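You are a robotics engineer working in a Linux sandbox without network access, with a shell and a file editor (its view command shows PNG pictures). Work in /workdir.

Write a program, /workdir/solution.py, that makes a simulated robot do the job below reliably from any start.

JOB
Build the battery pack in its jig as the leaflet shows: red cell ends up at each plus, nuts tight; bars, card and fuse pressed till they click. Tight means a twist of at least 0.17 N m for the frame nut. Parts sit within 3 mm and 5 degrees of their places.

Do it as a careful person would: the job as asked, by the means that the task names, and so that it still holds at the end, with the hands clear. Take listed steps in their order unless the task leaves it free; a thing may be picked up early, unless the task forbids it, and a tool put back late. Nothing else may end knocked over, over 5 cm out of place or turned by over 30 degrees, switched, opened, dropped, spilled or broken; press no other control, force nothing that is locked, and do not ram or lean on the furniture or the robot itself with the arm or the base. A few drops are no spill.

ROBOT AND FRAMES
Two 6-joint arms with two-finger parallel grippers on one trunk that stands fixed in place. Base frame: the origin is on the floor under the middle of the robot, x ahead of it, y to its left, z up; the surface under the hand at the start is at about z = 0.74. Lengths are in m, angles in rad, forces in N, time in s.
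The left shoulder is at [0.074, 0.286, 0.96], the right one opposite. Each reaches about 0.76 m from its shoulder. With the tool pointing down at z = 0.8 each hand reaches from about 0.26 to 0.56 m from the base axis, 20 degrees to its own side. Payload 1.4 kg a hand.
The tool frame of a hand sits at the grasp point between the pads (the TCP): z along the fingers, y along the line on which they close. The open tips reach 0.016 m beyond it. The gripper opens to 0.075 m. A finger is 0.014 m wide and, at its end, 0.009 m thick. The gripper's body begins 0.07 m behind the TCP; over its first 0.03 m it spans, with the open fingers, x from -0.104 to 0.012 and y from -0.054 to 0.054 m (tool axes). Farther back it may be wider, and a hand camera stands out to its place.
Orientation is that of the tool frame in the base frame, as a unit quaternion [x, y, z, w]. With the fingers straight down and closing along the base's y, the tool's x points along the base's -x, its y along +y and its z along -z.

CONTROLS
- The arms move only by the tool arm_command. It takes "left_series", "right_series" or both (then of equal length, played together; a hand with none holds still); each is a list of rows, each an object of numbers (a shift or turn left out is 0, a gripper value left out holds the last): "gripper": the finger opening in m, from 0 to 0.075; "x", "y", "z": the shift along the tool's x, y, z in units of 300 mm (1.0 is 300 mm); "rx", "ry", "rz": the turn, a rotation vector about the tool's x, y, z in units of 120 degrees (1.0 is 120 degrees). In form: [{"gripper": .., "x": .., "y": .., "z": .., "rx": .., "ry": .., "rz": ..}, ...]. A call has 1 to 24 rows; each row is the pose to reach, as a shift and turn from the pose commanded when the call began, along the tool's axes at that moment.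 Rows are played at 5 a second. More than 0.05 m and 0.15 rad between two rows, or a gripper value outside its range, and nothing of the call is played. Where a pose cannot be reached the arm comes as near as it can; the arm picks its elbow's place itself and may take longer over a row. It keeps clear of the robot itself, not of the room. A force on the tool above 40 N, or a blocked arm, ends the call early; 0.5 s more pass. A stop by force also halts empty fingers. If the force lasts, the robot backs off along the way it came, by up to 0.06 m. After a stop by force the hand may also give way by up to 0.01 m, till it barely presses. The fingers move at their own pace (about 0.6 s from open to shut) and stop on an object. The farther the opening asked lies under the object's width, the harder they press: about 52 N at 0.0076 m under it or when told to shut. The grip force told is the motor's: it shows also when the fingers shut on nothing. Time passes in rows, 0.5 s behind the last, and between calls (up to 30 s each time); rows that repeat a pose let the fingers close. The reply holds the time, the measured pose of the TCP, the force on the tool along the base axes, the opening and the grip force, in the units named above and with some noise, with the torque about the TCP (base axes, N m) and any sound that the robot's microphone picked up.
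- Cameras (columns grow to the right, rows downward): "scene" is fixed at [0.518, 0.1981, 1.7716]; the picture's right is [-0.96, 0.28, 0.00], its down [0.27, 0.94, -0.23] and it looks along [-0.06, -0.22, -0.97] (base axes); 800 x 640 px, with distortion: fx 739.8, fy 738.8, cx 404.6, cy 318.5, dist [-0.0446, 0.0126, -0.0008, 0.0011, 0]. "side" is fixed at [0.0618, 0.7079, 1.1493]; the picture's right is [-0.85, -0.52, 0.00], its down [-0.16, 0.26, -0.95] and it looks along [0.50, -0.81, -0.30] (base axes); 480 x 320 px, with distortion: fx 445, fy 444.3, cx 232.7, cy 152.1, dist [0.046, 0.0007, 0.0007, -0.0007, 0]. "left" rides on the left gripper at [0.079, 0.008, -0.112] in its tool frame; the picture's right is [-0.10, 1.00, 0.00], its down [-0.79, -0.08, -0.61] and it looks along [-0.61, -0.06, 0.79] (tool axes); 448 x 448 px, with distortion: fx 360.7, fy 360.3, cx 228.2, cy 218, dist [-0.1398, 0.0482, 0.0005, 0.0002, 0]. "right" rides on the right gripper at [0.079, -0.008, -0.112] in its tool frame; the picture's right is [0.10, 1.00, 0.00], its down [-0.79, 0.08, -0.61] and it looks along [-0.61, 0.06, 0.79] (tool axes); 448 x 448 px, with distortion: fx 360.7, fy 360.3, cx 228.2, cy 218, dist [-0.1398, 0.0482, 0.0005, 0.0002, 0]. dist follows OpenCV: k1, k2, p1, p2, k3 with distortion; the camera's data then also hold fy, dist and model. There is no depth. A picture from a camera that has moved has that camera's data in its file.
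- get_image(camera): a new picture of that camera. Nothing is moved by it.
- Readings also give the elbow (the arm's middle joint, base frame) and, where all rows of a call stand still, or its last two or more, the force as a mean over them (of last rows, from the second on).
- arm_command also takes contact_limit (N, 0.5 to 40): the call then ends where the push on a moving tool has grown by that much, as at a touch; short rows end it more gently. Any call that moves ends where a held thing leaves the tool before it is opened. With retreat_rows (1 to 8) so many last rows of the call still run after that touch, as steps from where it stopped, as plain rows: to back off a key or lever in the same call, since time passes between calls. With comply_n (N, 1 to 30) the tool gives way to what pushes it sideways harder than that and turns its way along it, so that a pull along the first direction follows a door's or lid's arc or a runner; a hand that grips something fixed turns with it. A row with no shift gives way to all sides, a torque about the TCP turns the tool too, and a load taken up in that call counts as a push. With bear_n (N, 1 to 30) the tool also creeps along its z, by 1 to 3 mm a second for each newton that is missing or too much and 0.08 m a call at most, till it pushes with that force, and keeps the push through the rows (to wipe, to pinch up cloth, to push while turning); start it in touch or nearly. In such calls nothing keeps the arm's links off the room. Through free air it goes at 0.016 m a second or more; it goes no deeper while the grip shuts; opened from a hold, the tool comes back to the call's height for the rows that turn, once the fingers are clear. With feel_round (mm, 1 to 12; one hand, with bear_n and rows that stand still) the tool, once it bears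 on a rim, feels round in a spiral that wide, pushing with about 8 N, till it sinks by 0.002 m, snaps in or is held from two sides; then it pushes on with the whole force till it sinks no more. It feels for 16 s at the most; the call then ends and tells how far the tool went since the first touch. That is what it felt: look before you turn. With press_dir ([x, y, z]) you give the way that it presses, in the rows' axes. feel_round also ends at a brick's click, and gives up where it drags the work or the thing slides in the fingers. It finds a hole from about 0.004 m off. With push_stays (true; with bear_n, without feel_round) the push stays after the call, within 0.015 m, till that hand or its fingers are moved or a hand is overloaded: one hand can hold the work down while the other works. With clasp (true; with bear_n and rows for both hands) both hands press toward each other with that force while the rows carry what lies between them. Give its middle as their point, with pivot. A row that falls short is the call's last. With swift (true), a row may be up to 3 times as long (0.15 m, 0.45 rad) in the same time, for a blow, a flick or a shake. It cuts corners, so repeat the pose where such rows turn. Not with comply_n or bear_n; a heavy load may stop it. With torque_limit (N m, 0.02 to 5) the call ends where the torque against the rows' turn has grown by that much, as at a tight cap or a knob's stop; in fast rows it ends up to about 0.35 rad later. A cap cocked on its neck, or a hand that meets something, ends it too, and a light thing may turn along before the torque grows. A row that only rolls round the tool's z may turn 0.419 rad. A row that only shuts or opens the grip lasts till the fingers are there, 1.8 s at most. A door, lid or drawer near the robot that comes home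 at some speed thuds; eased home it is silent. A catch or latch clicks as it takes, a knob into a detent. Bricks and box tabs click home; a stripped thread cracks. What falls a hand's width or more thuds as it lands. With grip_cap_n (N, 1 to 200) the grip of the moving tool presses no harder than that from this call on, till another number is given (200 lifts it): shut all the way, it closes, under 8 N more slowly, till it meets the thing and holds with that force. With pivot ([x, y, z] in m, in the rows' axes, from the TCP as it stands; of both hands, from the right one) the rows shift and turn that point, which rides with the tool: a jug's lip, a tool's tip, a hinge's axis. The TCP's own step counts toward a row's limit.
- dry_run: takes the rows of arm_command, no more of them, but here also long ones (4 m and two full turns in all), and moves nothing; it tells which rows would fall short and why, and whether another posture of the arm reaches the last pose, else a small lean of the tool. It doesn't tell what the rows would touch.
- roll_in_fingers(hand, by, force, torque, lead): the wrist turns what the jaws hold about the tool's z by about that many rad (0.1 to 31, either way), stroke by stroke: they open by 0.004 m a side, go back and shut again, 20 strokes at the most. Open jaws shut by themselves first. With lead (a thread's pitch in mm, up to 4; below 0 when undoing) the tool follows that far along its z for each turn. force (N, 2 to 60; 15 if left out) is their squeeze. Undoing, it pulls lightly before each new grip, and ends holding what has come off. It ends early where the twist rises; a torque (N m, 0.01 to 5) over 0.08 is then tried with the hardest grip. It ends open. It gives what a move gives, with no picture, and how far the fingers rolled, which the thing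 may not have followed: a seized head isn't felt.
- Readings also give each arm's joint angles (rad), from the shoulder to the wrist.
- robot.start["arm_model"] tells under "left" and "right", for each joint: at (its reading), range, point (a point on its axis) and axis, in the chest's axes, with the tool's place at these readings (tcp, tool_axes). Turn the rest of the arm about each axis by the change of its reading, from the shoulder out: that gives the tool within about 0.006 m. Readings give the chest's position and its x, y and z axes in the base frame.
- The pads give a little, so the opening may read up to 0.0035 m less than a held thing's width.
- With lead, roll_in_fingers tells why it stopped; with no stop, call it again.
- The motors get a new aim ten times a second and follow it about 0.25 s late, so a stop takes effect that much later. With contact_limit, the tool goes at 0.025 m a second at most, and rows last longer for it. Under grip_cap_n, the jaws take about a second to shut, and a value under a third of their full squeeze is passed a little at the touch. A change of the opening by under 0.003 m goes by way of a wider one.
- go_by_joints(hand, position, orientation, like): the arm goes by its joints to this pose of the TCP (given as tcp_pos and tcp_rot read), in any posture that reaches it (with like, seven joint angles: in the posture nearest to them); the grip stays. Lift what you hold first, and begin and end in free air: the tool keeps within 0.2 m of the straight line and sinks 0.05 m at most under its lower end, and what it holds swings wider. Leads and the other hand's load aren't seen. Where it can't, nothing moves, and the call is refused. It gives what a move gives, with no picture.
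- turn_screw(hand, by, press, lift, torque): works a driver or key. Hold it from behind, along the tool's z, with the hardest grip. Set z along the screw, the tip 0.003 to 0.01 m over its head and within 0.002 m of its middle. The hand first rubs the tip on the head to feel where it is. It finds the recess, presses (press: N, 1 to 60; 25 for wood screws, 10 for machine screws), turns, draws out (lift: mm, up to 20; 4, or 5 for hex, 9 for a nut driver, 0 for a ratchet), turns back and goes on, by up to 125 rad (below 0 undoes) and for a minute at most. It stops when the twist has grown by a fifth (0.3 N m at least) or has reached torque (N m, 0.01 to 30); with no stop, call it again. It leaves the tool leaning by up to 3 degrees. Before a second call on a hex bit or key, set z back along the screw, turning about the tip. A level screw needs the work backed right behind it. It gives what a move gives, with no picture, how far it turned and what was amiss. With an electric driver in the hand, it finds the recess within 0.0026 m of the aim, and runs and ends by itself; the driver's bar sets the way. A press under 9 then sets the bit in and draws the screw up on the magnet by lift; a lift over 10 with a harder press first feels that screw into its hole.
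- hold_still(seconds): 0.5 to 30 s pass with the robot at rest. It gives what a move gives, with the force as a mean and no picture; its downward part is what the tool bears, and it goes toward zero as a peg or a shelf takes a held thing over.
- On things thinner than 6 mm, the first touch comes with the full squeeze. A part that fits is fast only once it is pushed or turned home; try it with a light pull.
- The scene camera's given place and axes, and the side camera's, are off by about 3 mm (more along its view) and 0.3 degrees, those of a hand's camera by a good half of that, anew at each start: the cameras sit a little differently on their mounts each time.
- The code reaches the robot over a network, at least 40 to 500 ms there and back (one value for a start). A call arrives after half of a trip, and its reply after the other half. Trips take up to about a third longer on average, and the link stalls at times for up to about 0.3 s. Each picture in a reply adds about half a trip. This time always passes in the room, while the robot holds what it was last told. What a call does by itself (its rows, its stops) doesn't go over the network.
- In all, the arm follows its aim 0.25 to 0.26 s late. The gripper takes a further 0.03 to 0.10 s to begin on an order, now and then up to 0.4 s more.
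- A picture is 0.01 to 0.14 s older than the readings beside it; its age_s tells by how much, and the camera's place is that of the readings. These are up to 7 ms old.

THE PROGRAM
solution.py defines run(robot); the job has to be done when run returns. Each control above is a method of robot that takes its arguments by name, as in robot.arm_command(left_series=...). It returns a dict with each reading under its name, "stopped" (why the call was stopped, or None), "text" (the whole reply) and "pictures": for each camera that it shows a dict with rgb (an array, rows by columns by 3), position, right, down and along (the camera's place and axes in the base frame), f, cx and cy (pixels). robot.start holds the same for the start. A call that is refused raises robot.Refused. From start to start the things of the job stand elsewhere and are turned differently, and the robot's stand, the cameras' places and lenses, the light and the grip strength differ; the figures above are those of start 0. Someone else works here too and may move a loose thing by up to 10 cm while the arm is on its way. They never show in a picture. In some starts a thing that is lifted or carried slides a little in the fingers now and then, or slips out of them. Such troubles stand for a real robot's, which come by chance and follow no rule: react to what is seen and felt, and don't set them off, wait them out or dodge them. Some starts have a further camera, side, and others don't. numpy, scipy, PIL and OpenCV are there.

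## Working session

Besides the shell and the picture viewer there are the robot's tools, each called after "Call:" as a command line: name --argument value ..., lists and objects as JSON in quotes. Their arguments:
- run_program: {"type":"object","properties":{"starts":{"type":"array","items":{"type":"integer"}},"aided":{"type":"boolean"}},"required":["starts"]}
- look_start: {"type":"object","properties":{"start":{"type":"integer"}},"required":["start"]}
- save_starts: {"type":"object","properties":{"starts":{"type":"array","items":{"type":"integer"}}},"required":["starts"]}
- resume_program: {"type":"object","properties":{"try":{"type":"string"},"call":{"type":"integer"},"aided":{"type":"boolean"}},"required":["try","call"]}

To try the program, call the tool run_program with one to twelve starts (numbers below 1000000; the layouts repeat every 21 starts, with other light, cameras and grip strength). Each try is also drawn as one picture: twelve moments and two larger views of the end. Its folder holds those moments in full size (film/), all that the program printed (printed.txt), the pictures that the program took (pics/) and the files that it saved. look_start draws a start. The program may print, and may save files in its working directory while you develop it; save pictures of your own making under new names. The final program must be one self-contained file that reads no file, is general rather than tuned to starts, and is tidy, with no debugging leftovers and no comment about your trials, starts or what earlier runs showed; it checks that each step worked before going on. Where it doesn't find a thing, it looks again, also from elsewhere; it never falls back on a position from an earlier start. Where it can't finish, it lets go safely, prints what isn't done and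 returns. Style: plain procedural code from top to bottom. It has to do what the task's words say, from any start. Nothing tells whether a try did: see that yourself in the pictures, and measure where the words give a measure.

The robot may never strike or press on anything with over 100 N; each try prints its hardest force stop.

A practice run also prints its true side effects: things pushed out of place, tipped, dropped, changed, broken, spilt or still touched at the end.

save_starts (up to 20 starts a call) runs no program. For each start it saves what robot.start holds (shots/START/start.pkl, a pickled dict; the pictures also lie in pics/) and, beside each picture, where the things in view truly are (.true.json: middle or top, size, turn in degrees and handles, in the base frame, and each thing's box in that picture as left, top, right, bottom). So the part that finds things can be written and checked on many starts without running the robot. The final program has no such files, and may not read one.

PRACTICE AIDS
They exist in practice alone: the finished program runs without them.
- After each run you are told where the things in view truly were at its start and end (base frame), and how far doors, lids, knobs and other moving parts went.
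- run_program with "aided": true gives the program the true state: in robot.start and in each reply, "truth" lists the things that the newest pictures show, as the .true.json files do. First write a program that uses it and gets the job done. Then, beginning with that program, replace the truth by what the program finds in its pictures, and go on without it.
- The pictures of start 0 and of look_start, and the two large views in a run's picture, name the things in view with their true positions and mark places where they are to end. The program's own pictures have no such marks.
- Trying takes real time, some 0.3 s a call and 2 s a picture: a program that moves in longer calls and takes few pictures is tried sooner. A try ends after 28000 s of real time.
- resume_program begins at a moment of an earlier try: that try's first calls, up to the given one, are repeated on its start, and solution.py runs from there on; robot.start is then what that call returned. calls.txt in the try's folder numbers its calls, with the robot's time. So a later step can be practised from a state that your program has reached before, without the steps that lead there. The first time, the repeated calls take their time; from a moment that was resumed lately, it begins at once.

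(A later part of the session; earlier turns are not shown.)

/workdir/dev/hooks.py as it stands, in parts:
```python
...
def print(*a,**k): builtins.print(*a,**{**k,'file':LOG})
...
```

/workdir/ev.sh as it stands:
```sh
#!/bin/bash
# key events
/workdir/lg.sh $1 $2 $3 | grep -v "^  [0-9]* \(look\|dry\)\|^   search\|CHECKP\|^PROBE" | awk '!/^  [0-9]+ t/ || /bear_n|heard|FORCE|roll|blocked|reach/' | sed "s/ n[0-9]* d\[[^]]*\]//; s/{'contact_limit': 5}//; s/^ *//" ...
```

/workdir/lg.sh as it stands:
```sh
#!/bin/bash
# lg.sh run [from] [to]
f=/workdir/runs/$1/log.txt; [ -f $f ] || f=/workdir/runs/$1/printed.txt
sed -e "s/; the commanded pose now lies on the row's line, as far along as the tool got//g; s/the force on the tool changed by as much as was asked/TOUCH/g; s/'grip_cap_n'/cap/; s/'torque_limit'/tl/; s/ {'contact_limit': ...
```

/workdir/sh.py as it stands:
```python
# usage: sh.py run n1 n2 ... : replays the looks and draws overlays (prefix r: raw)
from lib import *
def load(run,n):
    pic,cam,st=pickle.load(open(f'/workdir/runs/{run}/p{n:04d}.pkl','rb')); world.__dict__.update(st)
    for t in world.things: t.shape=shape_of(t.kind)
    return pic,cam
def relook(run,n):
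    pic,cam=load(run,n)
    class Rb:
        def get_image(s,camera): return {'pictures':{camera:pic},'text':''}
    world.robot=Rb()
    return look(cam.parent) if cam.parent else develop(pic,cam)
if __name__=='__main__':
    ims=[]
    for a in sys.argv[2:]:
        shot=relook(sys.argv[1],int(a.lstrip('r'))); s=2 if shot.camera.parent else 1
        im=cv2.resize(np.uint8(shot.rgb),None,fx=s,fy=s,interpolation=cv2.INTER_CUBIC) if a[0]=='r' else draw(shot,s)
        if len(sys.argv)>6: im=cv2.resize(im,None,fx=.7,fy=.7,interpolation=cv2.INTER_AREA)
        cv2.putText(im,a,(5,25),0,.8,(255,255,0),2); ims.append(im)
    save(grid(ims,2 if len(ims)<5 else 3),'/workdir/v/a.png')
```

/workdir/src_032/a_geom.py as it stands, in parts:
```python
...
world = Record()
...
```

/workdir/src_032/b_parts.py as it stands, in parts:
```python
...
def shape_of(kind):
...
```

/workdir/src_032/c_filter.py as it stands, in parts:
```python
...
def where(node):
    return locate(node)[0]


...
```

View /workdir/runs/032_start298/film.png

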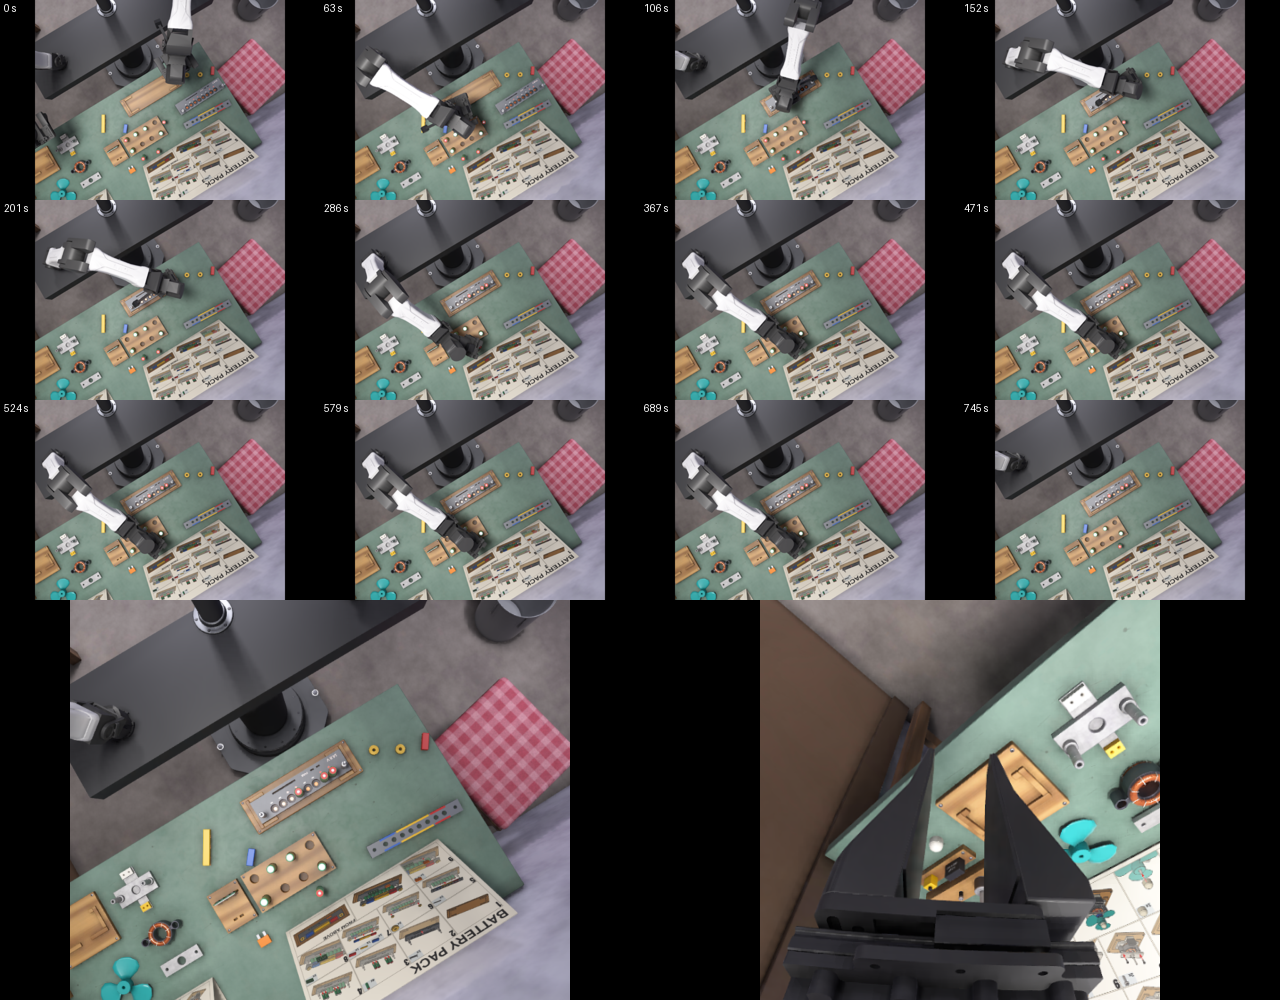

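```bash
cd /workdir; grep -n "search\|LOSE" runs/032_start298/log.txt | head -20; cat > z3.py <<'E'
from lib import *
def load(run,n=None):
    ps=sorted(int(p[-8:-4]) for p in glob.glob(f'runs/{run}/p????.pkl')); n=ps[-1] if n is None else min(ps,key=lambda p:abs(p-n))
    picture,camera,st=pickle.load(open(f'runs/{run}/p{n:04d}.pkl','rb'))
    world.__dict__.update(st)
    for t in world.things: t.shape=shape_of(t.kind)
    return picture,camera,n
if __name__=='__main__':
    for a in sys.argv[2:]:
        print(load(sys.argv[1],int(a))[2])
        for t in world.things: print('  ',t.kind,t.found,t.parent.kind,where(t)[:3,3].round(),round(where(t)[2,2],2),t.seen,t.misses,len(t.not_at))
E
python z3.py 032_start298 5 140 | grep "cell\|^[0-9]"; python sc.py 2>/dev/null; cat sc.py | head -30
```

```text
49:LOSE minus cell [553.0 -212.9 759.4]
75:   search minus cell 1.25 True [(np.float64(1.32), '[392.7 -65.0 768.2]', np.float64(1.0)), (np.float64(1.21), '[554.7 -215.5 742.1]', np.float64(1.0))]
117:LOSE minus cell [388.5 -65.7 768.8]
146:   search minus cell 1.25 True [(np.float64(1.29), '[392.7 -43.6 768.7]', np.float64(1.0)), (np.float64(1.21), '[554.8 -215.5 742.9]', np.float64(1.0))]
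5
   cell rack True node [ 527. -140.  735.] 1.0 True 0 0
   plus cell True node [520. -28. 735.] 1.0 True 0 0
   plus cell True node [ 618. -120.  735.] 1.0 True 0 0
   plus cell True cell rack [ 499. -215.  739.] 1.0 True 0 0
   plus cell True node [ 609. -192.  735.] 1.0 True 0 0
   minus cell True cell rack [556. -66. 739.] 1.0 True 0 0
   minus cell True cell rack [ 500. -115.  739.] 1.0 True 0 0
   minus cell True cell rack [ 499. -165.  739.] 1.0 True 0 0
   minus cell True node [ 552. -213.  757.] 1.0 True 0 0
141
   cell rack True node [ 528. -140.  739.] 1.0 None 0 0
   plus cell True holder [386.  46. 755.] 1.0 None 0 0
   plus cell True node [ 600. -100.  739.] 1.0 True 0 0
   plus cell True holder [386.  68. 755.] 1.0 None 0 0
   plus cell True holder [386. -21. 755.] 1.0 None 0 0
   minus cell True cell rack [555. -65. 743.] 1.0 True 0 0
   minus cell True cell rack [ 500. -115.  743.] 1.0 None 0 0
   minus cell True cell rack [ 500. -165.  743.] 1.0 None 0 0
   minus cell True node [389. -44. 769.] 1.0 None 0 2
# scene crops: sc.py run:n[:x,y,size] ...
from sh import *
ims=[]
for a in sys.argv[1:]:
    run,n,*rest=a.split(':'); run=run if '_' in run else f'{os.environ.get("B","029")}_start{run}'
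    if n=='last':
        for f in sorted(glob.glob(f'/workdir/runs/{run}/p*.pkl'))[::-1]:
            pic,cam=load(run,int(f[-8:-4]))
            if cam.parent is None: n=int(f[-8:-4]); break
    shot=relook(run,int(n)); x,y,size=map(int,rest[0].split(',')) if rest else (*where(first('jig'))[:2,3]+(40,-30),280)
    s=max(2,round(520/size)); p=np.clip(pixels_of(shot,np.array([[x,y,760.]]))[0],size/2,np.array(shot.rgb.shape[1::-1])-size/2); x,y=np.int32((p-size/2)*s)
    raw=cv2.resize(np.uint8(shot.rgb),None,fx=s,fy=s,interpolation=cv2.INTER_CUBIC); ov=draw(shot,s)
    im=np.vstack([i[y:y+size*s,x:x+size*s] for i in (raw,ov)]).copy(); cv2.putText(im,f'{run} {n}',(5,25),0,.8,(255,255,0),2); ims.append(im)
save(grid(ims,3),'/workdir/v/a.png')
```

```bash
cd /workdir; W=200 ./ev.sh 032_start296 | sed -n '/SEAT plus 39 real/,/SEAT minu 53/p' | tail -32; ./lg.sh 032_start296 | grep -n "PICK w30" | head -20; cat sh.py | head -40
```

```text
in? True minus cell out 1.0 [0.0 -0.3 1.0][0.2 0.4 -0.1]
in? True minus cell out -0.3 [0.3 -0.2 -0.3][-0.4 -0.2 -0.1]
SEAT minu 44 real 623
PICK w18 to holder lean 0.00 minus cell right at[498.5 -26.6 746.6] cost 0.8 legs 1 pitch 20/20 pad[0.0 0 57.0]
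AIM [0.0 0] 13.2
lower minus cell [0.0 -0.6 16.4] -> [0.2 -0.3 -0.4][-0.3 0.1 0]
in? True minus cell out 0.1 [0.2 0.2 0.1][-0.3 0.1 -0.1]
in? True minus cell out -0.9 [0.8 -0.3 -0.9][-1.2 -1.0 -0.1]
SEAT minu 45 real 676
PICK w18 to holder lean 0.00 minus cell right at[554.1 -126.1 746.6] cost 0.6 legs 1 pitch 20/20 pad[0.0 0 57.0]
AIM [0.0 0] 13.2
lower minus cell [-0.2 -0.4 15.2] -> [0.2 -0.3 12.8][0.1 0 -0.1]
in? False minus cell out 13.3 [-1.2 2.0 13.3][0.4 0.2 0]
AIM [0.0 0] 13.2
SLID minus cell 1.4
lower minus cell [-0.7 -1.3 15.1] -> [-0.8 -2.2 12.9][-0.1 0 0.3]
in? False minus cell out 12.8 [-2.3 -0.4 12.7][-0.2 0.1 0.3]
AIM [-1.3 0] 13.2
lower minus cell [-2.5 -0.3 15.2] -> [-1.5 -0.6 11.9][-0.2 0.2 0.3]
in? False minus cell out 12.5 [-2.7 0.8 12.5][-0.2 0.3 0.2]
AIM [1.3 0] 13.2
lower minus cell [1.3 -0.1 15.3] -> [1.0 0.3 -0.5][-0.2 0.4 -0.1]
in? True minus cell out 0.4 [0.7 0.9 0.4][-0.2 0.5 -0.2]
in? True minus cell out -0.9 [0.7 0.9 -0.9][-0.2 0 -0.2]
SEAT minu 96 real 799
PICK w18 to holder lean 0.00 minus cell left at[553.1 24.0 746.7] cost 2.3 legs 1 pitch 30/30 pad[0.0 0 57.0]
AIM [0.0 0] 13.2
SLID minus cell 1.4
lower minus cell [-0.7 0 14.6] -> [-1.6 -0.9 2.9][-0.2 0.2 -0.2]
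in? True minus cell out 2.6 [0.0 0.7 2.6][-0.1 0.1 -0.2]
in? True minus cell out 0.4 [-0.5 1.1 0.4][0.4 0.5 -0.2]
SEAT minu 53 real 861
337:PICK w30 to node lean 0.00 frame left at[577.6 238.8 742.6] cost 17.9 legs 2 pitch 40/40 pad[0.0 -100.0 11.5]
357:PICK w30 to holder lean 0.00 frame left at[480.8 180.3 742.8] cost 2.3 legs 1 pitch 35/35 pad[0.0 20.0 11.5]
377:PICK w30 to holder lean 0.00 frame left at[486.7 205.0 742.6] cost 2.3 legs 1 pitch 40/40 pad[0.0 0 11.5]
404:PICK w30 to holder lean 0.00 frame left at[480.0 180.0 742.6] cost 3.9 legs 1 pitch 25/25 pad[0.0 100.0 11.5]
432:PICK w30 to holder lean 0.00 frame left at[500.0 180.0 742.8] cost 3.7 legs 1 pitch 40/40 pad[0.0 45.0 11.5]
532:PICK w30 to holder lean 0.00 frame left at[497.8 182.2 802.8] cost 2.9 legs 1 pitch 15/45 pad[0.0 45.0 9.0]
542:PICK w30 to holder lean 0.00 frame left at[486.7 193.2 742.6] cost 5.1 legs 1 pitch 45/45 pad[0.0 45.0 11.5]
609:PICK w30 to holder lean 0.00 frame left at[459.2 183.3 810.3] cost 3.0 legs 1 pitch 6/40 pad[0.0 45.0 11.5]
618:PICK w30 to holder lean 0.00 frame left at[456.0 192.4 742.7] cost 3.7 legs 1 pitch 40/40 pad[0.0 45.0 11.5]
764:PICK w30 to holder lean 0.00 frame left at[478.6 182.6 801.1] cost 2.8 legs 1 pitch 11/40 pad[0.0 45.0 11.5]
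774:PICK w30 to holder lean 0.00 frame left at[475.2 190.6 742.7] cost 3.7 legs 1 pitch 40/40 pad[0.0 45.0 11.5]
784:PICK w30 to holder lean 0.00 frame left at[475.1 190.6 742.7] cost 3.7 legs 1 pitch 40/40 pad[0.0 -45.0 11.5]
815:PICK w30 to holder lean 0.00 frame left at[460.0 200.0 742.8] cost 3.9 legs 1 pitch 40/40 pad[0.0 45.0 11.5]
956:PICK w30 to holder lean 0.00 frame left at[459.1 183.0 803.8] cost 4.3 legs 1 pitch 10/40 pad[0.0 100.0 9.0]
965:PICK w30 to holder lean 0.00 frame left at[457.5 189.9 742.8] cost 4.4 legs 1 pitch 45/45 pad[0.0 45.0 11.5]
1098:PICK w30 to holder lean 0.00 frame left at[459.0 163.7 818.1] cost 2.4 legs 1 pitch 12/50 pad[0.0 0 11.5]
1107:PICK w30 to holder lean 0.00 frame left at[455.2 175.4 742.8] cost 5.5 legs 1 pitch 35/35 pad[0.0 100.0 11.5]
1117:PICK w30 to holder lean 0.00 frame left at[487.5 225.4 742.9] cost 3.4 legs 1 pitch 30/30 pad[0.0 -70.0 11.5]
# usage: sh.py run n1 n2 ... : replays the looks and draws overlays (prefix r: raw)
from lib import *
def load(run,n):
    pic,cam,st=pickle.load(open(f'/workdir/runs/{run}/p{n:04d}.pkl','rb')); world.__dict__.update(st)
    for t in world.things: t.shape=shape_of(t.kind)
    return pic,cam
def relook(run,n):
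    pic,cam=load(run,n)
    class Rb:
        def get_image(s,camera): return {'pictures':{camera:pic},'text':''}
    world.robot=Rb()
    return look(cam.parent) if cam.parent else develop(pic,cam)
if __name__=='__main__':
    ims=[]
    for a in sys.argv[2:]:
        shot=relook(sys.argv[1],int(a.lstrip('r'))); s=2 if shot.camera.parent else 1
        im=cv2.resize(np.uint8(shot.rgb),None,fx=s,fy=s,interpolation=cv2.INTER_CUBIC) if a[0]=='r' else draw(shot,s)
        if len(sys.argv)>6: im=cv2.resize(im,None,fx=.7,fy=.7,interpolation=cv2.INTER_AREA)
        cv2.putText(im,a,(5,25),0,.8,(255,255,0),2); ims.append(im)
    save(grid(ims,2 if len(ims)<5 else 3),'/workdir/v/a.png')
```

View /workdir/runs/032_start296/film.png

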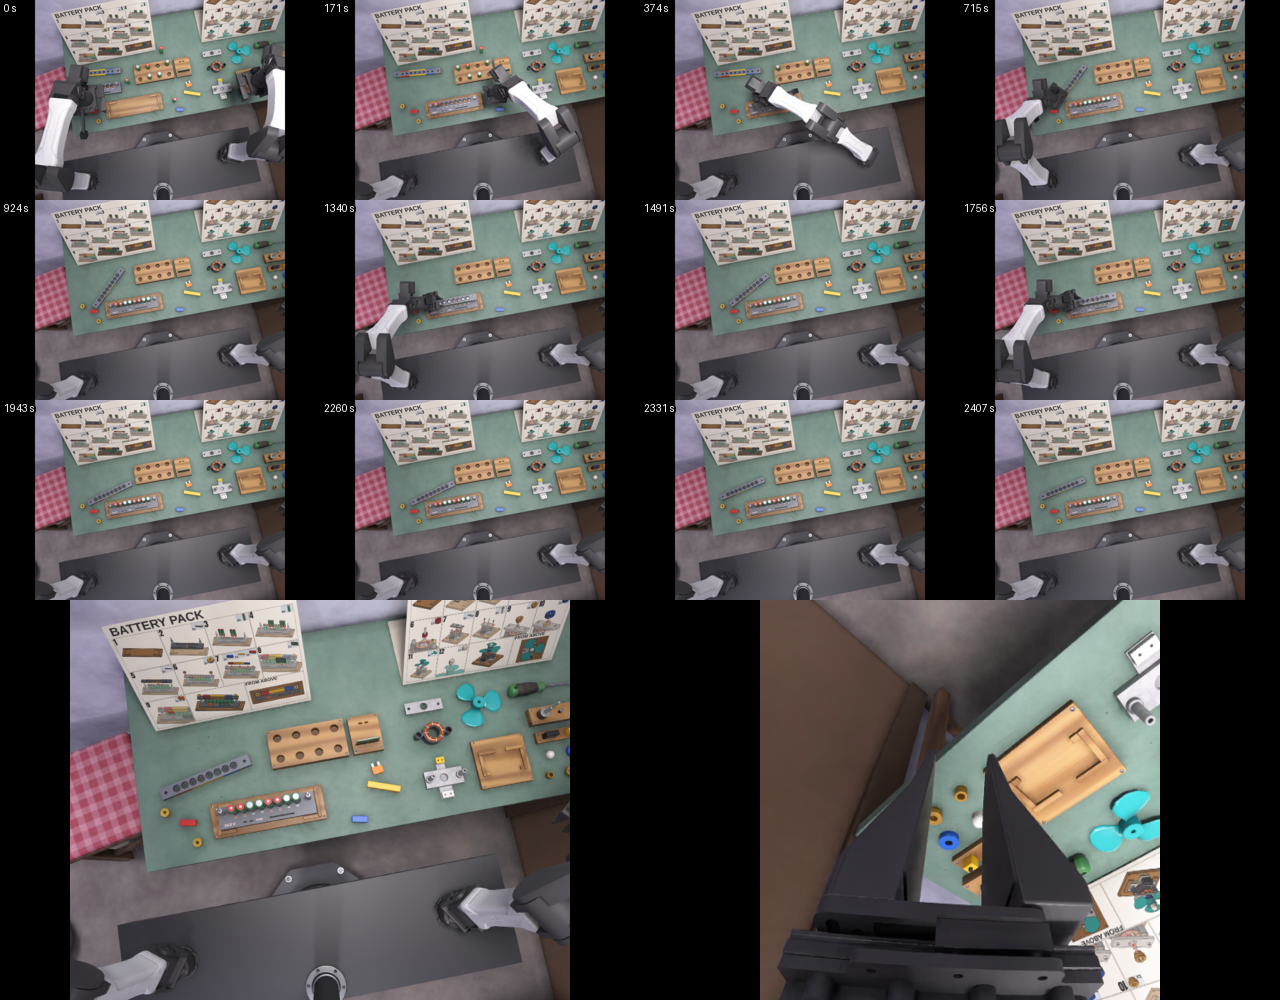

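```bash
cd /workdir; W=170 ./ev.sh 032_start301 | sed -n '/SEAT nut 254/,$p' | head -90
```

```text
SEAT nut 254 real 1905
PICK w40 to node lean 0.00 blue bar right at[621.1 -219.5 740.1] cost 11.2 legs 2 pitch 30/30 pad[0.0 0 15.0]
PUT blue bar [380.0 -340.0 740.1]
lower blue bar [-0.6 -0.3 11.3] -> [-1.1 0.5 0.4][-0.2 -0.1 0.1]
PICK w16 to holder lean 0.00 blue bar right at[379.2 -340.5 740.0] cost 0.2 legs 1 pitch 10/10 pad[0.0 0 15.0]
AIM [0.0 0] 3.9
lower blue bar [0.0 -0.5 6.2] -> [0 0.4 0.8][0.3 0 -0.2]
in? True blue bar out 0.6 [0.6 0 0.4][0.4 0.2 -0.1]
671 t1202 r got[0.7 -0.1 -1.2] F[-2.8 1.3 9.1] gap14.3 {'bear_n': 20, 'feel_round': 3}   [0.0004, 0, -0.0003]
bear_down blue bar [0.6 0 0.4] -> [0.9 0 -0.1][0.9 -0.1 -0.2]
in? True blue bar out 0.2 [0.7 0.5 0][0.4 0.5 -0.8]
THUMB blue bar right z [ 0. -0. -1.] x [-0.34  0.94 -0.  ]
688 t1230 r got[-1.6 0.3 -3.2] F[1.9 -5.0 25.3] gap0.0 {'bear_n': 25} 
TROUBLE the blue bar is not fast in its place
CLEAR HANDS
in? True blue bar out 0.6 [0.9 -0.2 -0.1][1.5 -1.3 -0.6]
THUMB blue bar right z [-0.  0. -1.] x [ 0.64 -0.77 -0.  ]
704 t1255 r got[-1.1 -1.4 -3.5] F[-3.8 2.7 24.4] gap0.0 {'bear_n': 25} 
TROUBLE the blue bar is not fast in its place
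CLEAR HANDS
in? False blue bar out 3.3 [1.3 0.7 1.3][5.1 -2.3 -0.3]
PICK w16 to holder lean 0.00 blue bar right at[396.6 -100.7 824.1] cost 0.3 legs 1 pitch 15/10 pad[0.0 0 15.0]
TROUBLE the blue bar is stuck in the pack
CLEAR HANDS
in? False blue bar out 3.5 [0.5 1.0 1.9][4.3 -1.5 -1.0]
PICK w16 to holder lean 0.00 blue bar right at[395.8 -100.2 824.5] cost 0.7 legs 1 pitch 29/25 pad[0.0 0 15.0]
TROUBLE the blue bar is stuck in the pack
CLEAR HANDS
in? False blue bar out 5.1 [0.3 0.6 2.8][6.0 -1.8 -0.5]
PICK w16 to holder lean 0.00 blue bar right at[395.7 -100.5 825.1] cost 1.2 legs 1 pitch 1/-5 pad[0.0 0 15.0]
TROUBLE the blue bar is stuck in the pack
CLEAR HANDS
in? False blue bar out 4.2 [0.6 0 1.1][8.8 -0.4 -0.8]
PICK w16 to holder lean 0.00 blue bar left at[396.0 -101.2 823.5] cost 1.6 legs 1 pitch 26/35 pad[0 0 15.0]
TROUBLE the blue bar is stuck in the pack
CLEAR HANDS
in? True blue bar out 2.5 [-0.5 0.8 1.2][3.4 0.4 -0.6]
THUMB blue bar right z [-0.  0. -1.] x [ 0.5  -0.87 -0.  ]
782 t1367 r got[-1.5 -2.0 -3.5] F[-1.4 2.2 24.7] gap0.0 {'bear_n': 25} 
TROUBLE the blue bar is not fast in its place
CLEAR HANDS
in? False blue bar out 5.3 [0.9 0.2 2.1][9.1 0.9 -0.3]
PICK w16 to holder lean 0.00 blue bar right at[396.0 -101.2 824.6] cost 5.0 legs 1 pitch 54/45 pad[0.0 0 15.0]
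TROUBLE the blue bar is stuck in the pack
CLEAR HANDS
in? False blue bar out 3.5 [-0.3 0.3 0.6][8.6 0.1 0.1]
PICK w16 to holder lean 0.00 blue bar right at[395.0 -101.2 823.0] cost 3.0 legs 1 pitch -7/-15 pad[0.0 0 15.0]
813 t1406 r got[0.2 -0.2 1.8] F[-1.0 0.1 0.7] gap14.6 {'contact_limit': 3} TOUCH heard: pop TOUCH
AIM [0.0 0] 3.9
SLID blue bar 1.4
lower blue bar [0 0.3 6.7] -> [0.0 0.8 1.1][0.1 -0.2 0]
in? True blue bar out 1.5 [0.6 0.4 1.4][0.2 0 -0.1]
828 t1426 r got[-0.4 1.0 -2.3] F[2.5 3.8 4.9] gap14.6 {'bear_n': 20, 'feel_round': 3} SANK  [-0.0001, 0, -0.0009] heard: snap SANK
bear_down blue bar [0.6 0.4 1.4] -> [0.7 1.3 -0.7][1.7 -0.7 0.1]
in? True blue bar out 2.5 [0.0 0 1.1][3.8 0.9 0]
THUMB blue bar right z [ 0. -0. -1.] x [-0.64  0.77 -0.  ]
842 t1450 r got[-1.9 0 -3.3] F[1.3 -4.7 24.6] gap0.2 {'bear_n': 25} 
TROUBLE the blue bar is not fast in its place
CLEAR HANDS
in? True blue bar out 2.0 [1.1 0.3 0.7][2.0 -4.6 -0.2]
THUMB blue bar right z [-0.  0. -1.] x [ 0.34 -0.94 -0.  ]
859 t1478 r got[-1.7 -1.9 -4.1] F[-2.4 3.7 26.0] gap0.2 {'bear_n': 25} 
TROUBLE the blue bar is not fast in its place
CLEAR HANDS
in? True blue bar out 0.8 [1.1 1.2 -0.3][2.0 -2.7 0.1]
THUMB blue bar right z [ 0. -0. -1.] x [-0.77  0.64 -0.  ]
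873 t1501 r got[-2.3 -0.7 -4.0] F[2.2 -5.1 24.5] gap0.2 {'bear_n': 25} 
in? True blue bar out 1.4 [1.4 0.2 0][2.0 -4.8 0.1]
TROUBLE the blue bar is not fast in its place
CLEAR HANDS
THUMB blue bar right z [-0.  0. -1.] x [ 0.17 -0.98 -0.  ]
890 t1527 r got[-1.7 -2.1 -4.6] F[-1.0 4.6 25.7] gap0.2 {'bear_n': 25} 
TROUBLE the blue bar is not fast in its place
CLEAR HANDS
in? True blue bar out 0.4 [0.6 0.1 -0.9][3.0 -2.2 0.5]
PICK w16 to holder lean 0.00 blue bar right at[396.1 -101.9 821.8] cost 2.2 legs 1 pitch -7/-10 pad[0.0 0 15.0]
TROUBLE the blue bar is stuck in the pack
CLEAR HANDS
in? True blue bar out 1.8 [-0.6 -0.1 -0.5][6.0 -1.3 -0.3]
THUMB blue bar right z [ 0. -0. -1.] x [-0.87  0.5  -0.  ]
923 t1572 r got[-2.6 -0.2 -4.2] F[2.3 -2.0 25.4] gap0.0 {'bear_n': 25} 
TROUBLE the blue bar is not fast in its place
CLEAR HANDS
in? True blue bar out 1.1 [1.4 0.2 -0.3][2.3 -4.3 0.8]
THUMB blue bar right z [ 0.15  0.09 -0.98] x [-0.85 -0.49 -0.17]
938 t1594 r got[-1.2 -0.6 -3.0] F[-0.1 -0.6 27.1] gap0.0 {'bear_n': 25} 
TROUBLE the blue bar is not fast in its place
CLEAR HANDS
Not done: blue bar, yellow bar, red bar, card, fuse
hold 144, plus 56, plus 35, plus 31, plus 47, minu 34, minu 32, minu 34, minu 32, fram 76, nut 351, nut 254 | NOT DONE: ['blue bar', 'yellow bar', 'red bar', 'card', 'fus
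```

```bash
cd /workdir; W=170 ./ev.sh 032_start294 | sed -n '/SEAT red/,$p' | head -100
```

```text
SEAT red  285 real 2540
PICK w60 to holder lean 0.00 card right at[559.1 -362.6 743.6] cost 5.1 legs 1 pitch 44/45 pad[-6.0 0 31.0]
AIM [-1.2 0] 13.7
lower card [-1.2 -0.4 15.6] -> [-0.8 1.1 2.5][-0.2 -0.1 0]
in? True card out 2.6 [0.0 0.4 2.5][-0.2 0.4 -0.2]
849 t1560 r got[4.0 -1.1 -10.8] F[-10.7 -4.2 14.5] gap58.7 {'bear_n': 20, 'feel_round': 3} FORCE 44 N  [0.0013, 0.0008, -0.0069]  FORCE 44 N
bear_down card [0.0 0.4 2.5] -> [7.9 -2.1 -2.9][-3.4 -10.7 -3.2]
in? True card out 0.9 [-0.2 0 0.7][0.3 1.2 -0.2]
THUMB card right z [ 0.64 -0.   -0.77] x [-0.77 -0.   -0.64]
TROUBLE the card is not where it was
CLEAR HANDS
in? False card out 0.9 [6.8 -4.3 0.8][0.5 3.5 -18.2]
LOSE card [416.0 -121.5 757.7]
TROUBLE the card cannot be reached
CLEAR HANDS
TROUBLE no card is to be seen
CLEAR HANDS
TROUBLE no card is to be seen
CLEAR HANDS
TROUBLE no card is to be seen
CLEAR HANDS
TROUBLE no card is to be seen
CLEAR HANDS
TROUBLE no card is to be seen
CLEAR HANDS
TROUBLE no card is to be seen
CLEAR HANDS
TROUBLE no card is to be seen
CLEAR HANDS
TROUBLE no card is to be seen
CLEAR HANDS
TROUBLE no card is to be seen
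CLEAR HANDS
TROUBLE no card is to be seen
CLEAR HANDS
TROUBLE no card is to be seen
CLEAR HANDS
TROUBLE no card is to be seen
CLEAR HANDS
TROUBLE no card is to be seen
CLEAR HANDS
TROUBLE no card is to be seen
CLEAR HANDS
TROUBLE no card is to be seen
CLEAR HANDS
Not done: card, fuse
hold 131, plus 87, plus 35, plus 33, plus 50, minu 54, minu 54, minu 35, minu 52, fram 142, nut 240, nut 247, blue 39, yell 37, red  285 | NOT DONE: ['card', 'fuse'] real
```

```bash
cd /workdir; W=200 ./lg.sh 032_start301 655 690; grep -n "heard" runs/032_start301/log.txt | cut -c1-220; echo; W=220 ./lg.sh 032_start294 836 880; grep -n "heard" runs/032_start294/log.txt | cut -c1-60,150-400 | sed 's/press_dir.*heard/heard/'
```

```text
  655 t1163 r n4 d[-0.5 -0.6 -20.3] got[-2.2 -1.0 -19.8] F[-1.2 -0.2 1.3] gap29.9  
  656 t1164 r n2 d[1.8 0 -0.5] got[2.8 -0.4 -0.3] F[-2.3 0 1.1] gap29.9  
  657 t1165 r n2 d[-1.0 0.4 -0.2] got[-0.4 -0.2 -0.1] F[0.6 0.6 1.5] gap29.9  
  658 t1166 r n2 d[-0.6 0.6 -0.1] got[-1.3 0.9 -0.5] F[0.8 0.6 -0.5] gap29.9  
  659 t1168 r n3 d[0.0 0 0] got[0.0 0 -0.1] F[0.3 -0.3 -0.4] gap14.3  
  660 t1169 r n4 d[0 0.3 40.2] got[0.8 -0.4 37.9] F[1.2 0 -1.2] gap14.3  
  661 t1175 r n24 d[16.0 232.0 68.0] got[15.0 231.2 70.4] F[0.6 0.6 1.3] gap14.3  
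    AIM [0.0 0] 3.9
  662 look r hand [1.3 -1.5 -0.3 -0.1 0.2 0.2] blue bar 0.82/0.82[-0.1 0.1 0 0.2 0.3 0.3] nut 0.88/0.94[0.4 0 -0.1 0 0 0]
  663 t1177 r n3 d[-0.3 1.5 -17.9] got[-2.3 2.1 -16.9] F[-0.2 -0.4 0.7] gap14.3  
  664 t1178 r n2 d[1.9 -0.8 -0.9] got[1.1 -0.8 -2.1] F[-1.4 -0.9 -0.2] gap14.3  
  665 look r hand [0.1 0 0.8 -0.3 0.2 -0.1] blue bar 0.90/0.83[-0.1 -0.3 -0.1 0 0.1 0]
  666 t1180 r n2 d[1.0 -0.2 -0.5] got[2.4 2.1 1.0] F[-3.4 -1.0 0.5] gap14.3  
  667 t1181 r n2 d[-1.5 -2.3 -1.5] got[-1.7 -3.3 -2.2] F[1.2 2.0 0.7] gap14.3  
  668 t1182 r n2 d[0.2 1.0 0.7] got[0.3 0.5 0.5] F[-1.4 -1.7 -0.6] gap14.3  
  669 t1184 r n6 d[0 0 -6.8] got[-0.1 0.8 -5.4] F[1.0 0.4 3.4] gap14.3 
      lower blue bar [0.0 -0.5 6.2] -> [0 0.4 0.8][0.3 0 -0.2]
  670 look r hand [0.5 -0.6 0.4 -0.2 0.1 0] blue bar 0.88/0.83[0.0 -0.1 0 -0.1 0 0]
      in? True blue bar out 0.6 [0.6 0 0.4][0.4 0.2 -0.1]
  671 t1202 r n10 d[0 0 0] got[0.7 -0.1 -1.2] F[-2.8 1.3 9.1] gap14.3 {'bear_n': 20, 'feel_round': 3}   [0.0004, 0, -0.0003]
  672 t1203 r n2 d[-3.3 0 2.4] got[-0.3 0.1 0.4] F[-2.7 -0.2 5.0] gap14.3  
  673 t1204 r n2 d[-3.5 -1.9 1.2] got[-1.1 -0.1 0.3] F[2.4 2.3 5.2] gap14.3  
  674 t1205 r n2 d[6.9 2.9 1.8] got[0.9 0.3 0.3] F[0.1 1.6 1.1] gap14.3  
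      bear_down blue bar [0.6 0 0.4] -> [0.9 0 -0.1][0.9 -0.1 -0.2]
  675 t1206 r n3 d[0 0 0] got[0.1 -0.1 0] F[-0.1 0.2 -0.2] gap21.5  
  676 t1208 r n3 d[0.0 0 25.1] got[0.6 0 22.2] F[0.3 0.1 -1.3] gap21.5  
  677 look r hand [0.1 0 0.7 -0.2 0.3 -0.1] blue bar 0.86/0.87[0.2 -0.5 0 0.5 -0.7 -0.6] nut 0.53/0.76[0.5 0.2 0.1 0 0 0]
      in? True blue bar out 0.2 [0.7 0.5 0][0.4 0.5 -0.8]
THUMB blue bar right z [ 0. -0. -1.] x [-0.34  0.94 -0.  ]
  678 t1214 r n24 d[-3.7 4.4 29.0] got[-3.8 5.7 31.7] F[1.0 0.9 -0.5] gap0.0  
  679 look r hand [-0.2 -0.2 0.6 0.1 -0.1 0.1] blue bar 0.63/0.80[0.4 0.4 0.1 -0.3 0 0.6] nut 0.78/0.83[-0.1 -0.4 0.3 0 0 0]
  680 t1217 r n4 d[-0.9 -0.2 -22.3] got[-3.4 -1.9 -21.1] F[-0.5 -0.5 0.9] gap0.0  
  681 t1218 r n2 d[2.3 1.5 -1.3] got[2.1 1.3 -1.8] F[-3.5 -1.8 0] gap0.0  
  682 look r hand [-0.5 1.1 0.2 -0.3 -0.2 0.3] 
  683 t1220 r n3 d[-0.9 0.2 -16.4] got[0.2 -0.7 -15.6] F[-0.2 0.7 0.9] gap0.0  
  684 t1221 r n2 d[-1.1 0.5 -1.0] got[-2.0 -0.2 -2.3] F[1.4 1.0 0.7] gap0.0  
  685 t1222 r n2 d[1.0 0.7 1.3] got[0.7 0.8 0.9] F[-2.2 0.1 -1.0] gap0.0  
  686 t1224 r n7 d[0.0 0 -8.0] got[0.2 -0.2 -2.8] F[0.0 -0.5 1.3] gap0.0 TOUCH TOUCH
  687 t1225 r n5 d[0 0 -5.3] got[-0.1 0.1 0.1] F[-0.2 -0.4 0.9] gap0.0 {'contact_limit': 7} TOUCH TOUCH
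  688 t1230 r n19 d[0.0 0 0] got[-1.6 0.3 -3.2] F[1.9 -5.0 25.3] gap0.0 {'bear_n': 25} 
  689 t1230 r n2 d[1.6 0.9 7.0] got[1.0 0.4 1.7] F[-0.9 -4.6 14.8] gap0.0  
  690 t1232 r n2 d[-2.6 -2.0 3.6] got[-0.1 -0.3 0.6] F[2.3 -1.6 9.3] gap0.0  
958:  813 t1406 arm_ r n10 d[0.1 -0.1 6.9] got[0.2 -0.2 1.8] F[-1.0 0.1 0.7] gap14.6 {'contact_limit': 3} stopped in row 7 (right hand): the force on the tool changed by as much as was asked; the commanded pose now lies 
977:  828 t1426 arm_ r n10 d[0.0 0.0 -0.0] got[-0.4 1.0 -2.3] F[2.5 3.8 4.9] gap14.6 {'bear_n': 20, 'press_dir': [-0.15002033388791647, 6.412778004834645e-05, 0.9886829093838863], 'feel_round': 3} stopped in row 8 (right

  836 t1534 r n2 d[-0.4 -1.0 -0.1] got[0.5 -0.3 -0.5] F[-3.4 -0.3 1.2] gap73.6  
  837 t1536 r n2 d[-0.9 -0.7 0.4] got[-0.3 -1.5 0] F[-1.1 0 0] gap73.6  
  838 t1537 r n2 d[-0.6 0.7 0.4] got[0.1 0.1 0.2] F[1.1 -0.4 -0.7] gap73.6  
  839 t1538 r n3 d[0 0 0] got[-1.6 0.4 -0.8] F[0.2 -0.6 1.1] gap58.7  
  840 t1540 r n4 d[-0.2 0.1 40.0] got[-1.4 0.5 39.2] F[-0.6 -0.7 -1.1] gap58.7  
  841 t1544 r n17 d[-147.0 247.4 9.1] got[-145.5 248.7 12.4] F[0.9 -0.4 1.5] gap58.7  
    AIM [-1.2 0] 13.7
  842 look r hand [-0.7 -1.1 0.4 0.1 0.1 0.2] holder 0.76/0.83[1.1 -0.4 0.2 0.4 0 -0.3] card 0.90/0.74[2.3 -0.1 2.0 -0.2 -2.7 0.1] minus cell 0.82/0.51[-0.9 1.3 0 0 -0.1 0] red bar 0.89/0.78[-0.5 0.1 -0.1 0 0 0]
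  843 t1547 r n3 d[-3.1 -1.3 -19.7] got[-3.4 -4.2 -21.2] F[-0.8 0.1 1.5] gap58.7  
  844 t1548 r n2 d[0.2 2.7 1.3] got[0.4 2.9 1.0] F[0.7 0 0.9] gap58.7  
  845 look r hand [-0.5 -0.3 0 0.1 0 0.1] card 0.88/0.67[0.0 0 0.1 0 0.4 0]
  846 t1550 r n2 d[-0.1 0 -2.5] got[0 -0.4 -3.1] F[-0.9 -2.2 1.3] gap58.7  
  847 t1554 r n13 d[0.0 0.3 -16.3] got[0.5 1.5 -13.2] F[0.9 -0.4 0.7] gap58.7 
      lower card [-1.2 -0.4 15.6] -> [-0.8 1.1 2.5][-0.2 -0.1 0]
  848 look r hand [-0.7 -0.6 0.5 0 0 0.2] card 0.69/0.63[-0.1 0 0 -0.1 0.5 0] red bar 0.75/0.88[0.4 0.2 -0.1 -0.1 0 0]
      in? True card out 2.6 [0.0 0.4 2.5][-0.2 0.4 -0.2]
  849 t1560 r n10 d[0.0 0 0] got[4.0 -1.1 -10.8] F[-10.7 -4.2 14.5] gap58.7 {'bear_n': 20, 'feel_round': 3} FORCE 44 N  [0.0013, 0.0008, -0.0069]  FORCE 44 N
  850 t1561 r n2 d[0.3 -1.4 1.8] got[-0.1 0.6 0.8] F[-6.2 -1.5 9.0] gap58.7   
  851 t1562 r n2 d[0.5 0 1.5] got[0.3 -0.1 0.3] F[-6.3 -0.2 5.9] gap58.7   
  852 t1563 r n2 d[-1.2 1.3 -0.3] got[-0.2 0.3 0.1] F[-4.7 -1.9 6.1] gap58.7   
  853 t1564 r n2 d[-0.1 -0.7 0.6] got[0.2 -0.2 0.5] F[-3.3 -0.7 3.7] gap58.7   
      bear_down card [0.0 0.4 2.5] -> [7.9 -2.1 -2.9][-3.4 -10.7 -3.2]
  854 t1565 r n2 d[-0.2 0.2 0.2] got[-0.1 -0.2 -0.1] F[-0.9 0.3 3.1] gap58.7   
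  855 t1566 r n3 d[0 0 0] got[0.4 0 0.1] F[-0.4 0.1 2.8] gap65.5   
  856 t1568 r n3 d[0.0 -0.4 25.2] got[-1.9 -2.7 22.7] F[-0.2 0.3 -1.6] gap65.5   
  857 look r hand [-0.8 -0.3 0.3 0 0 0.2] holder 0.90/0.68[1.0 -0.8 0.2 0.2 0 -0.3] card 0.77/0.54[-0.2 0 -1.3 0.3 1.2 -0.2]
      in? True card out 0.9 [-0.2 0 0.7][0.3 1.2 -0.2]
THUMB card right z [ 0.64 -0.   -0.77] x [-0.77 -0.   -0.64]
  858 t1571 r n5 d[3.9 -0.2 46.5] got[2.3 0.7 47.4] F[-1.0 0.4 1.0] gap0.2   
  859 look r hand [-0.3 1.0 -0.2 0 0 0.2] card 0.46/0.72[7.0 -4.3 0.2 0.5 2.3 -18.0]
TROUBLE the card is not where it was
CLEAR HANDS
  860 t1574 r n4 d[0 -0.6 40.1] got[1.6 -1.0 37.8] F[-0.9 0.3 -1.0] gap0.2   
      in? False card out 0.9 [6.8 -4.3 0.8][0.5 3.5 -18.2]
      in? False card out 0.9 [6.8 -4.3 0.8][0.5 3.5 -18.2]
LOSE card [416.0 -121.5 757.7]
TROUBLE the card cannot be reached
CLEAR HANDS
  863 t1581 r n14 d[-205.9 -393.1 93.0] got[-201.9 -393.9 94.0] F[-0.2 1.4 -1.3] gap0.2   
   search card 1.25 None [((0.74), '[386.1 -113.5 829.7]', (0.0)), ((0.73), '[384.2 -124.7 829.7]', (0.0))]
   search card 1 None [((0.74), '[386.1 -113.5 829.7]', (0.0)), ((0.73), '[384.2 -124.7 829.7]', (0.0))]
  865 t1602 r n13 d[150.3 371.2 -89.8] got[144.0 370.4 -85.8] F[-2.7 -1.0 -0.2] gap74.8   
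  866 look r hand [-0.5 0.7 -0.9 -0.1 -0.1 0] holder 0.77/0.62[-0.9 0.1 0.1 0 0 0.3]
   search card 1.05 None [((0.93), '[398.6 -172.1 835.3]', (0.1)), ((0.74), '[412.8 -168.0 824.8]', (0.2))]
  867 t1611 r n13 d[-148.0 -370.3 84.0] got[-147.9 -368.3 81.0] F[0.9 -0.3 0.1] gap74.8   
  868 t1615 l n18 d[142.2 -538.0 -89.8] got[143.2 -537.1 -89.4] F[-1.7 1.0 -0.1] gap75.4   
  869 look l hand [0.0 -0.2 -0.7 0.2 0.2 0] holder 0.80/0.62[-0.4 -0.1 0 0 -0.1 0.2] red bar 0.81/0.93[-0.6 -0.4 0 0 0 0]
   search card 1.05 None []
  870 t1625 l n18 d[-142.7 536.6 88.5] got[-143.4 537.0 87.3] F[1.1 2.5 0.7] gap75.4   
  871 t1629 r n14 d[251.8 366.3 -88.0] got[248.8 365.8 -86.7] F[-3.6 -1.5 -0.6] gap74.8   
  872 look r hand [0.6 -0.4 -0.5 -0.1 0.2 0.1] 
   search card 1.05 None []
  873 t1638 r n6 d[-95.6 -135.8 -0.3] got[-95.8 -134.5 -0.4] F[-2.0 -0.3 -0.4] gap74.8   
  874 look r hand [-0.2 -0.3 -0.9 0 0 -0.1] 
   search card 1.05 None [((0.91), '[408.1 -117.5 759.3]', (1.0)), ((0.77), '[388.1 -162.4 849.7]', (-0.6))]
  875 t1647 r n9 d[-152.3 -233.6 89.5] got[-147.9 -234.5 89.7] F[0.2 -1.4 -0.8] gap74.8   
  876 t1652 l n19 d[241.2 -538.2 -88.2] got[237.7 -540.2 -91.1] F[3.5 -2.5 0.2] gap75.4   
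  877 look l hand [2.4 0.9 1.3 -0.1 0.6 0.3] 
   search card 1.05 None []
  878 t1664 l n19 d[-235.4 539.9 93.0] got[-236.7 539.4 93.6] F[1.8 2.1 -0.2] gap75.4   
  879 t1667 r n11 d[245.7 231.4 -91.6] got[239.7 232.8 -91.8] F[-4.4 -0.1 -1.4] gap74.8   
  880 look r hand [0.5 -0.1 0 0 0.2 0] 
   search card 1.05 None []
767:  651 t1196 arm_ r n10 d[-0.0 0.0 -0.0] got[1.2 1.8 -3.1892544805, 0.9655636074259102], 'feel_round': 3} stopped in row 6 (right hand): it sank and bears again, or is held from two sides; the commanded pose is now the measured one the right tool went since the first touch: [0.0004, 0.0004, -0.0008] heard: 
796:  675 t1233 arm_ r n10 d[-0.0 -0.0 0.0] got[0.8 -0.4 -1.1192997, 0.96593555394442], 'feel_round': 3} stopped in row 6 (right hand): it sank and bears again, or is held from two sides; the commanded pose is now the measured one the right tool went since the first touch: [-0.0001, -0.0004, -0.0008] heard: sn
980:  825 t1518 arm_ r n6 d[0.0 0.1 -7.4] got[0.3 1.3 -6.7] 
```

```bash
cd /workdir; export OMP_NUM_THREADS=1; cat sh2.py | head -30; python sh2.py 032_start294 card 220 845 848 857 859
```

```text
# crops round a part: sh2.py run kind size n...
from sh import *
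ims=[]; size=int(sys.argv[3])
for a in sys.argv[4:]:
    shot=relook(sys.argv[1],int(a)); c=[t for t in world.things if t.kind==sys.argv[2]]; t=min(c,key=lambda t:length(where(t)[:3,3]-where(shot.camera.parent or world.table)[:3,3])); s=max(2,round(440/size))
    p=np.clip(pixels_of(shot,apply(where(t),t.shape.middle)[None])[0],size/2,np.array(shot.rgb.shape[1::-1])-size/2); x,y=np.int32((p-size/2)*s)
    raw=cv2.resize(np.uint8(shot.rgb),None,fx=s,fy=s,interpolation=cv2.INTER_CUBIC); ov=draw(shot,s)
    im=np.vstack([i[y:y+size*s,x:x+size*s] for i in (raw,ov)]).copy(); cv2.putText(im,a,(5,25),0,.8,(255,255,0),2); ims.append(im)
save(grid(ims,4),'/workdir/v/a.png')
```

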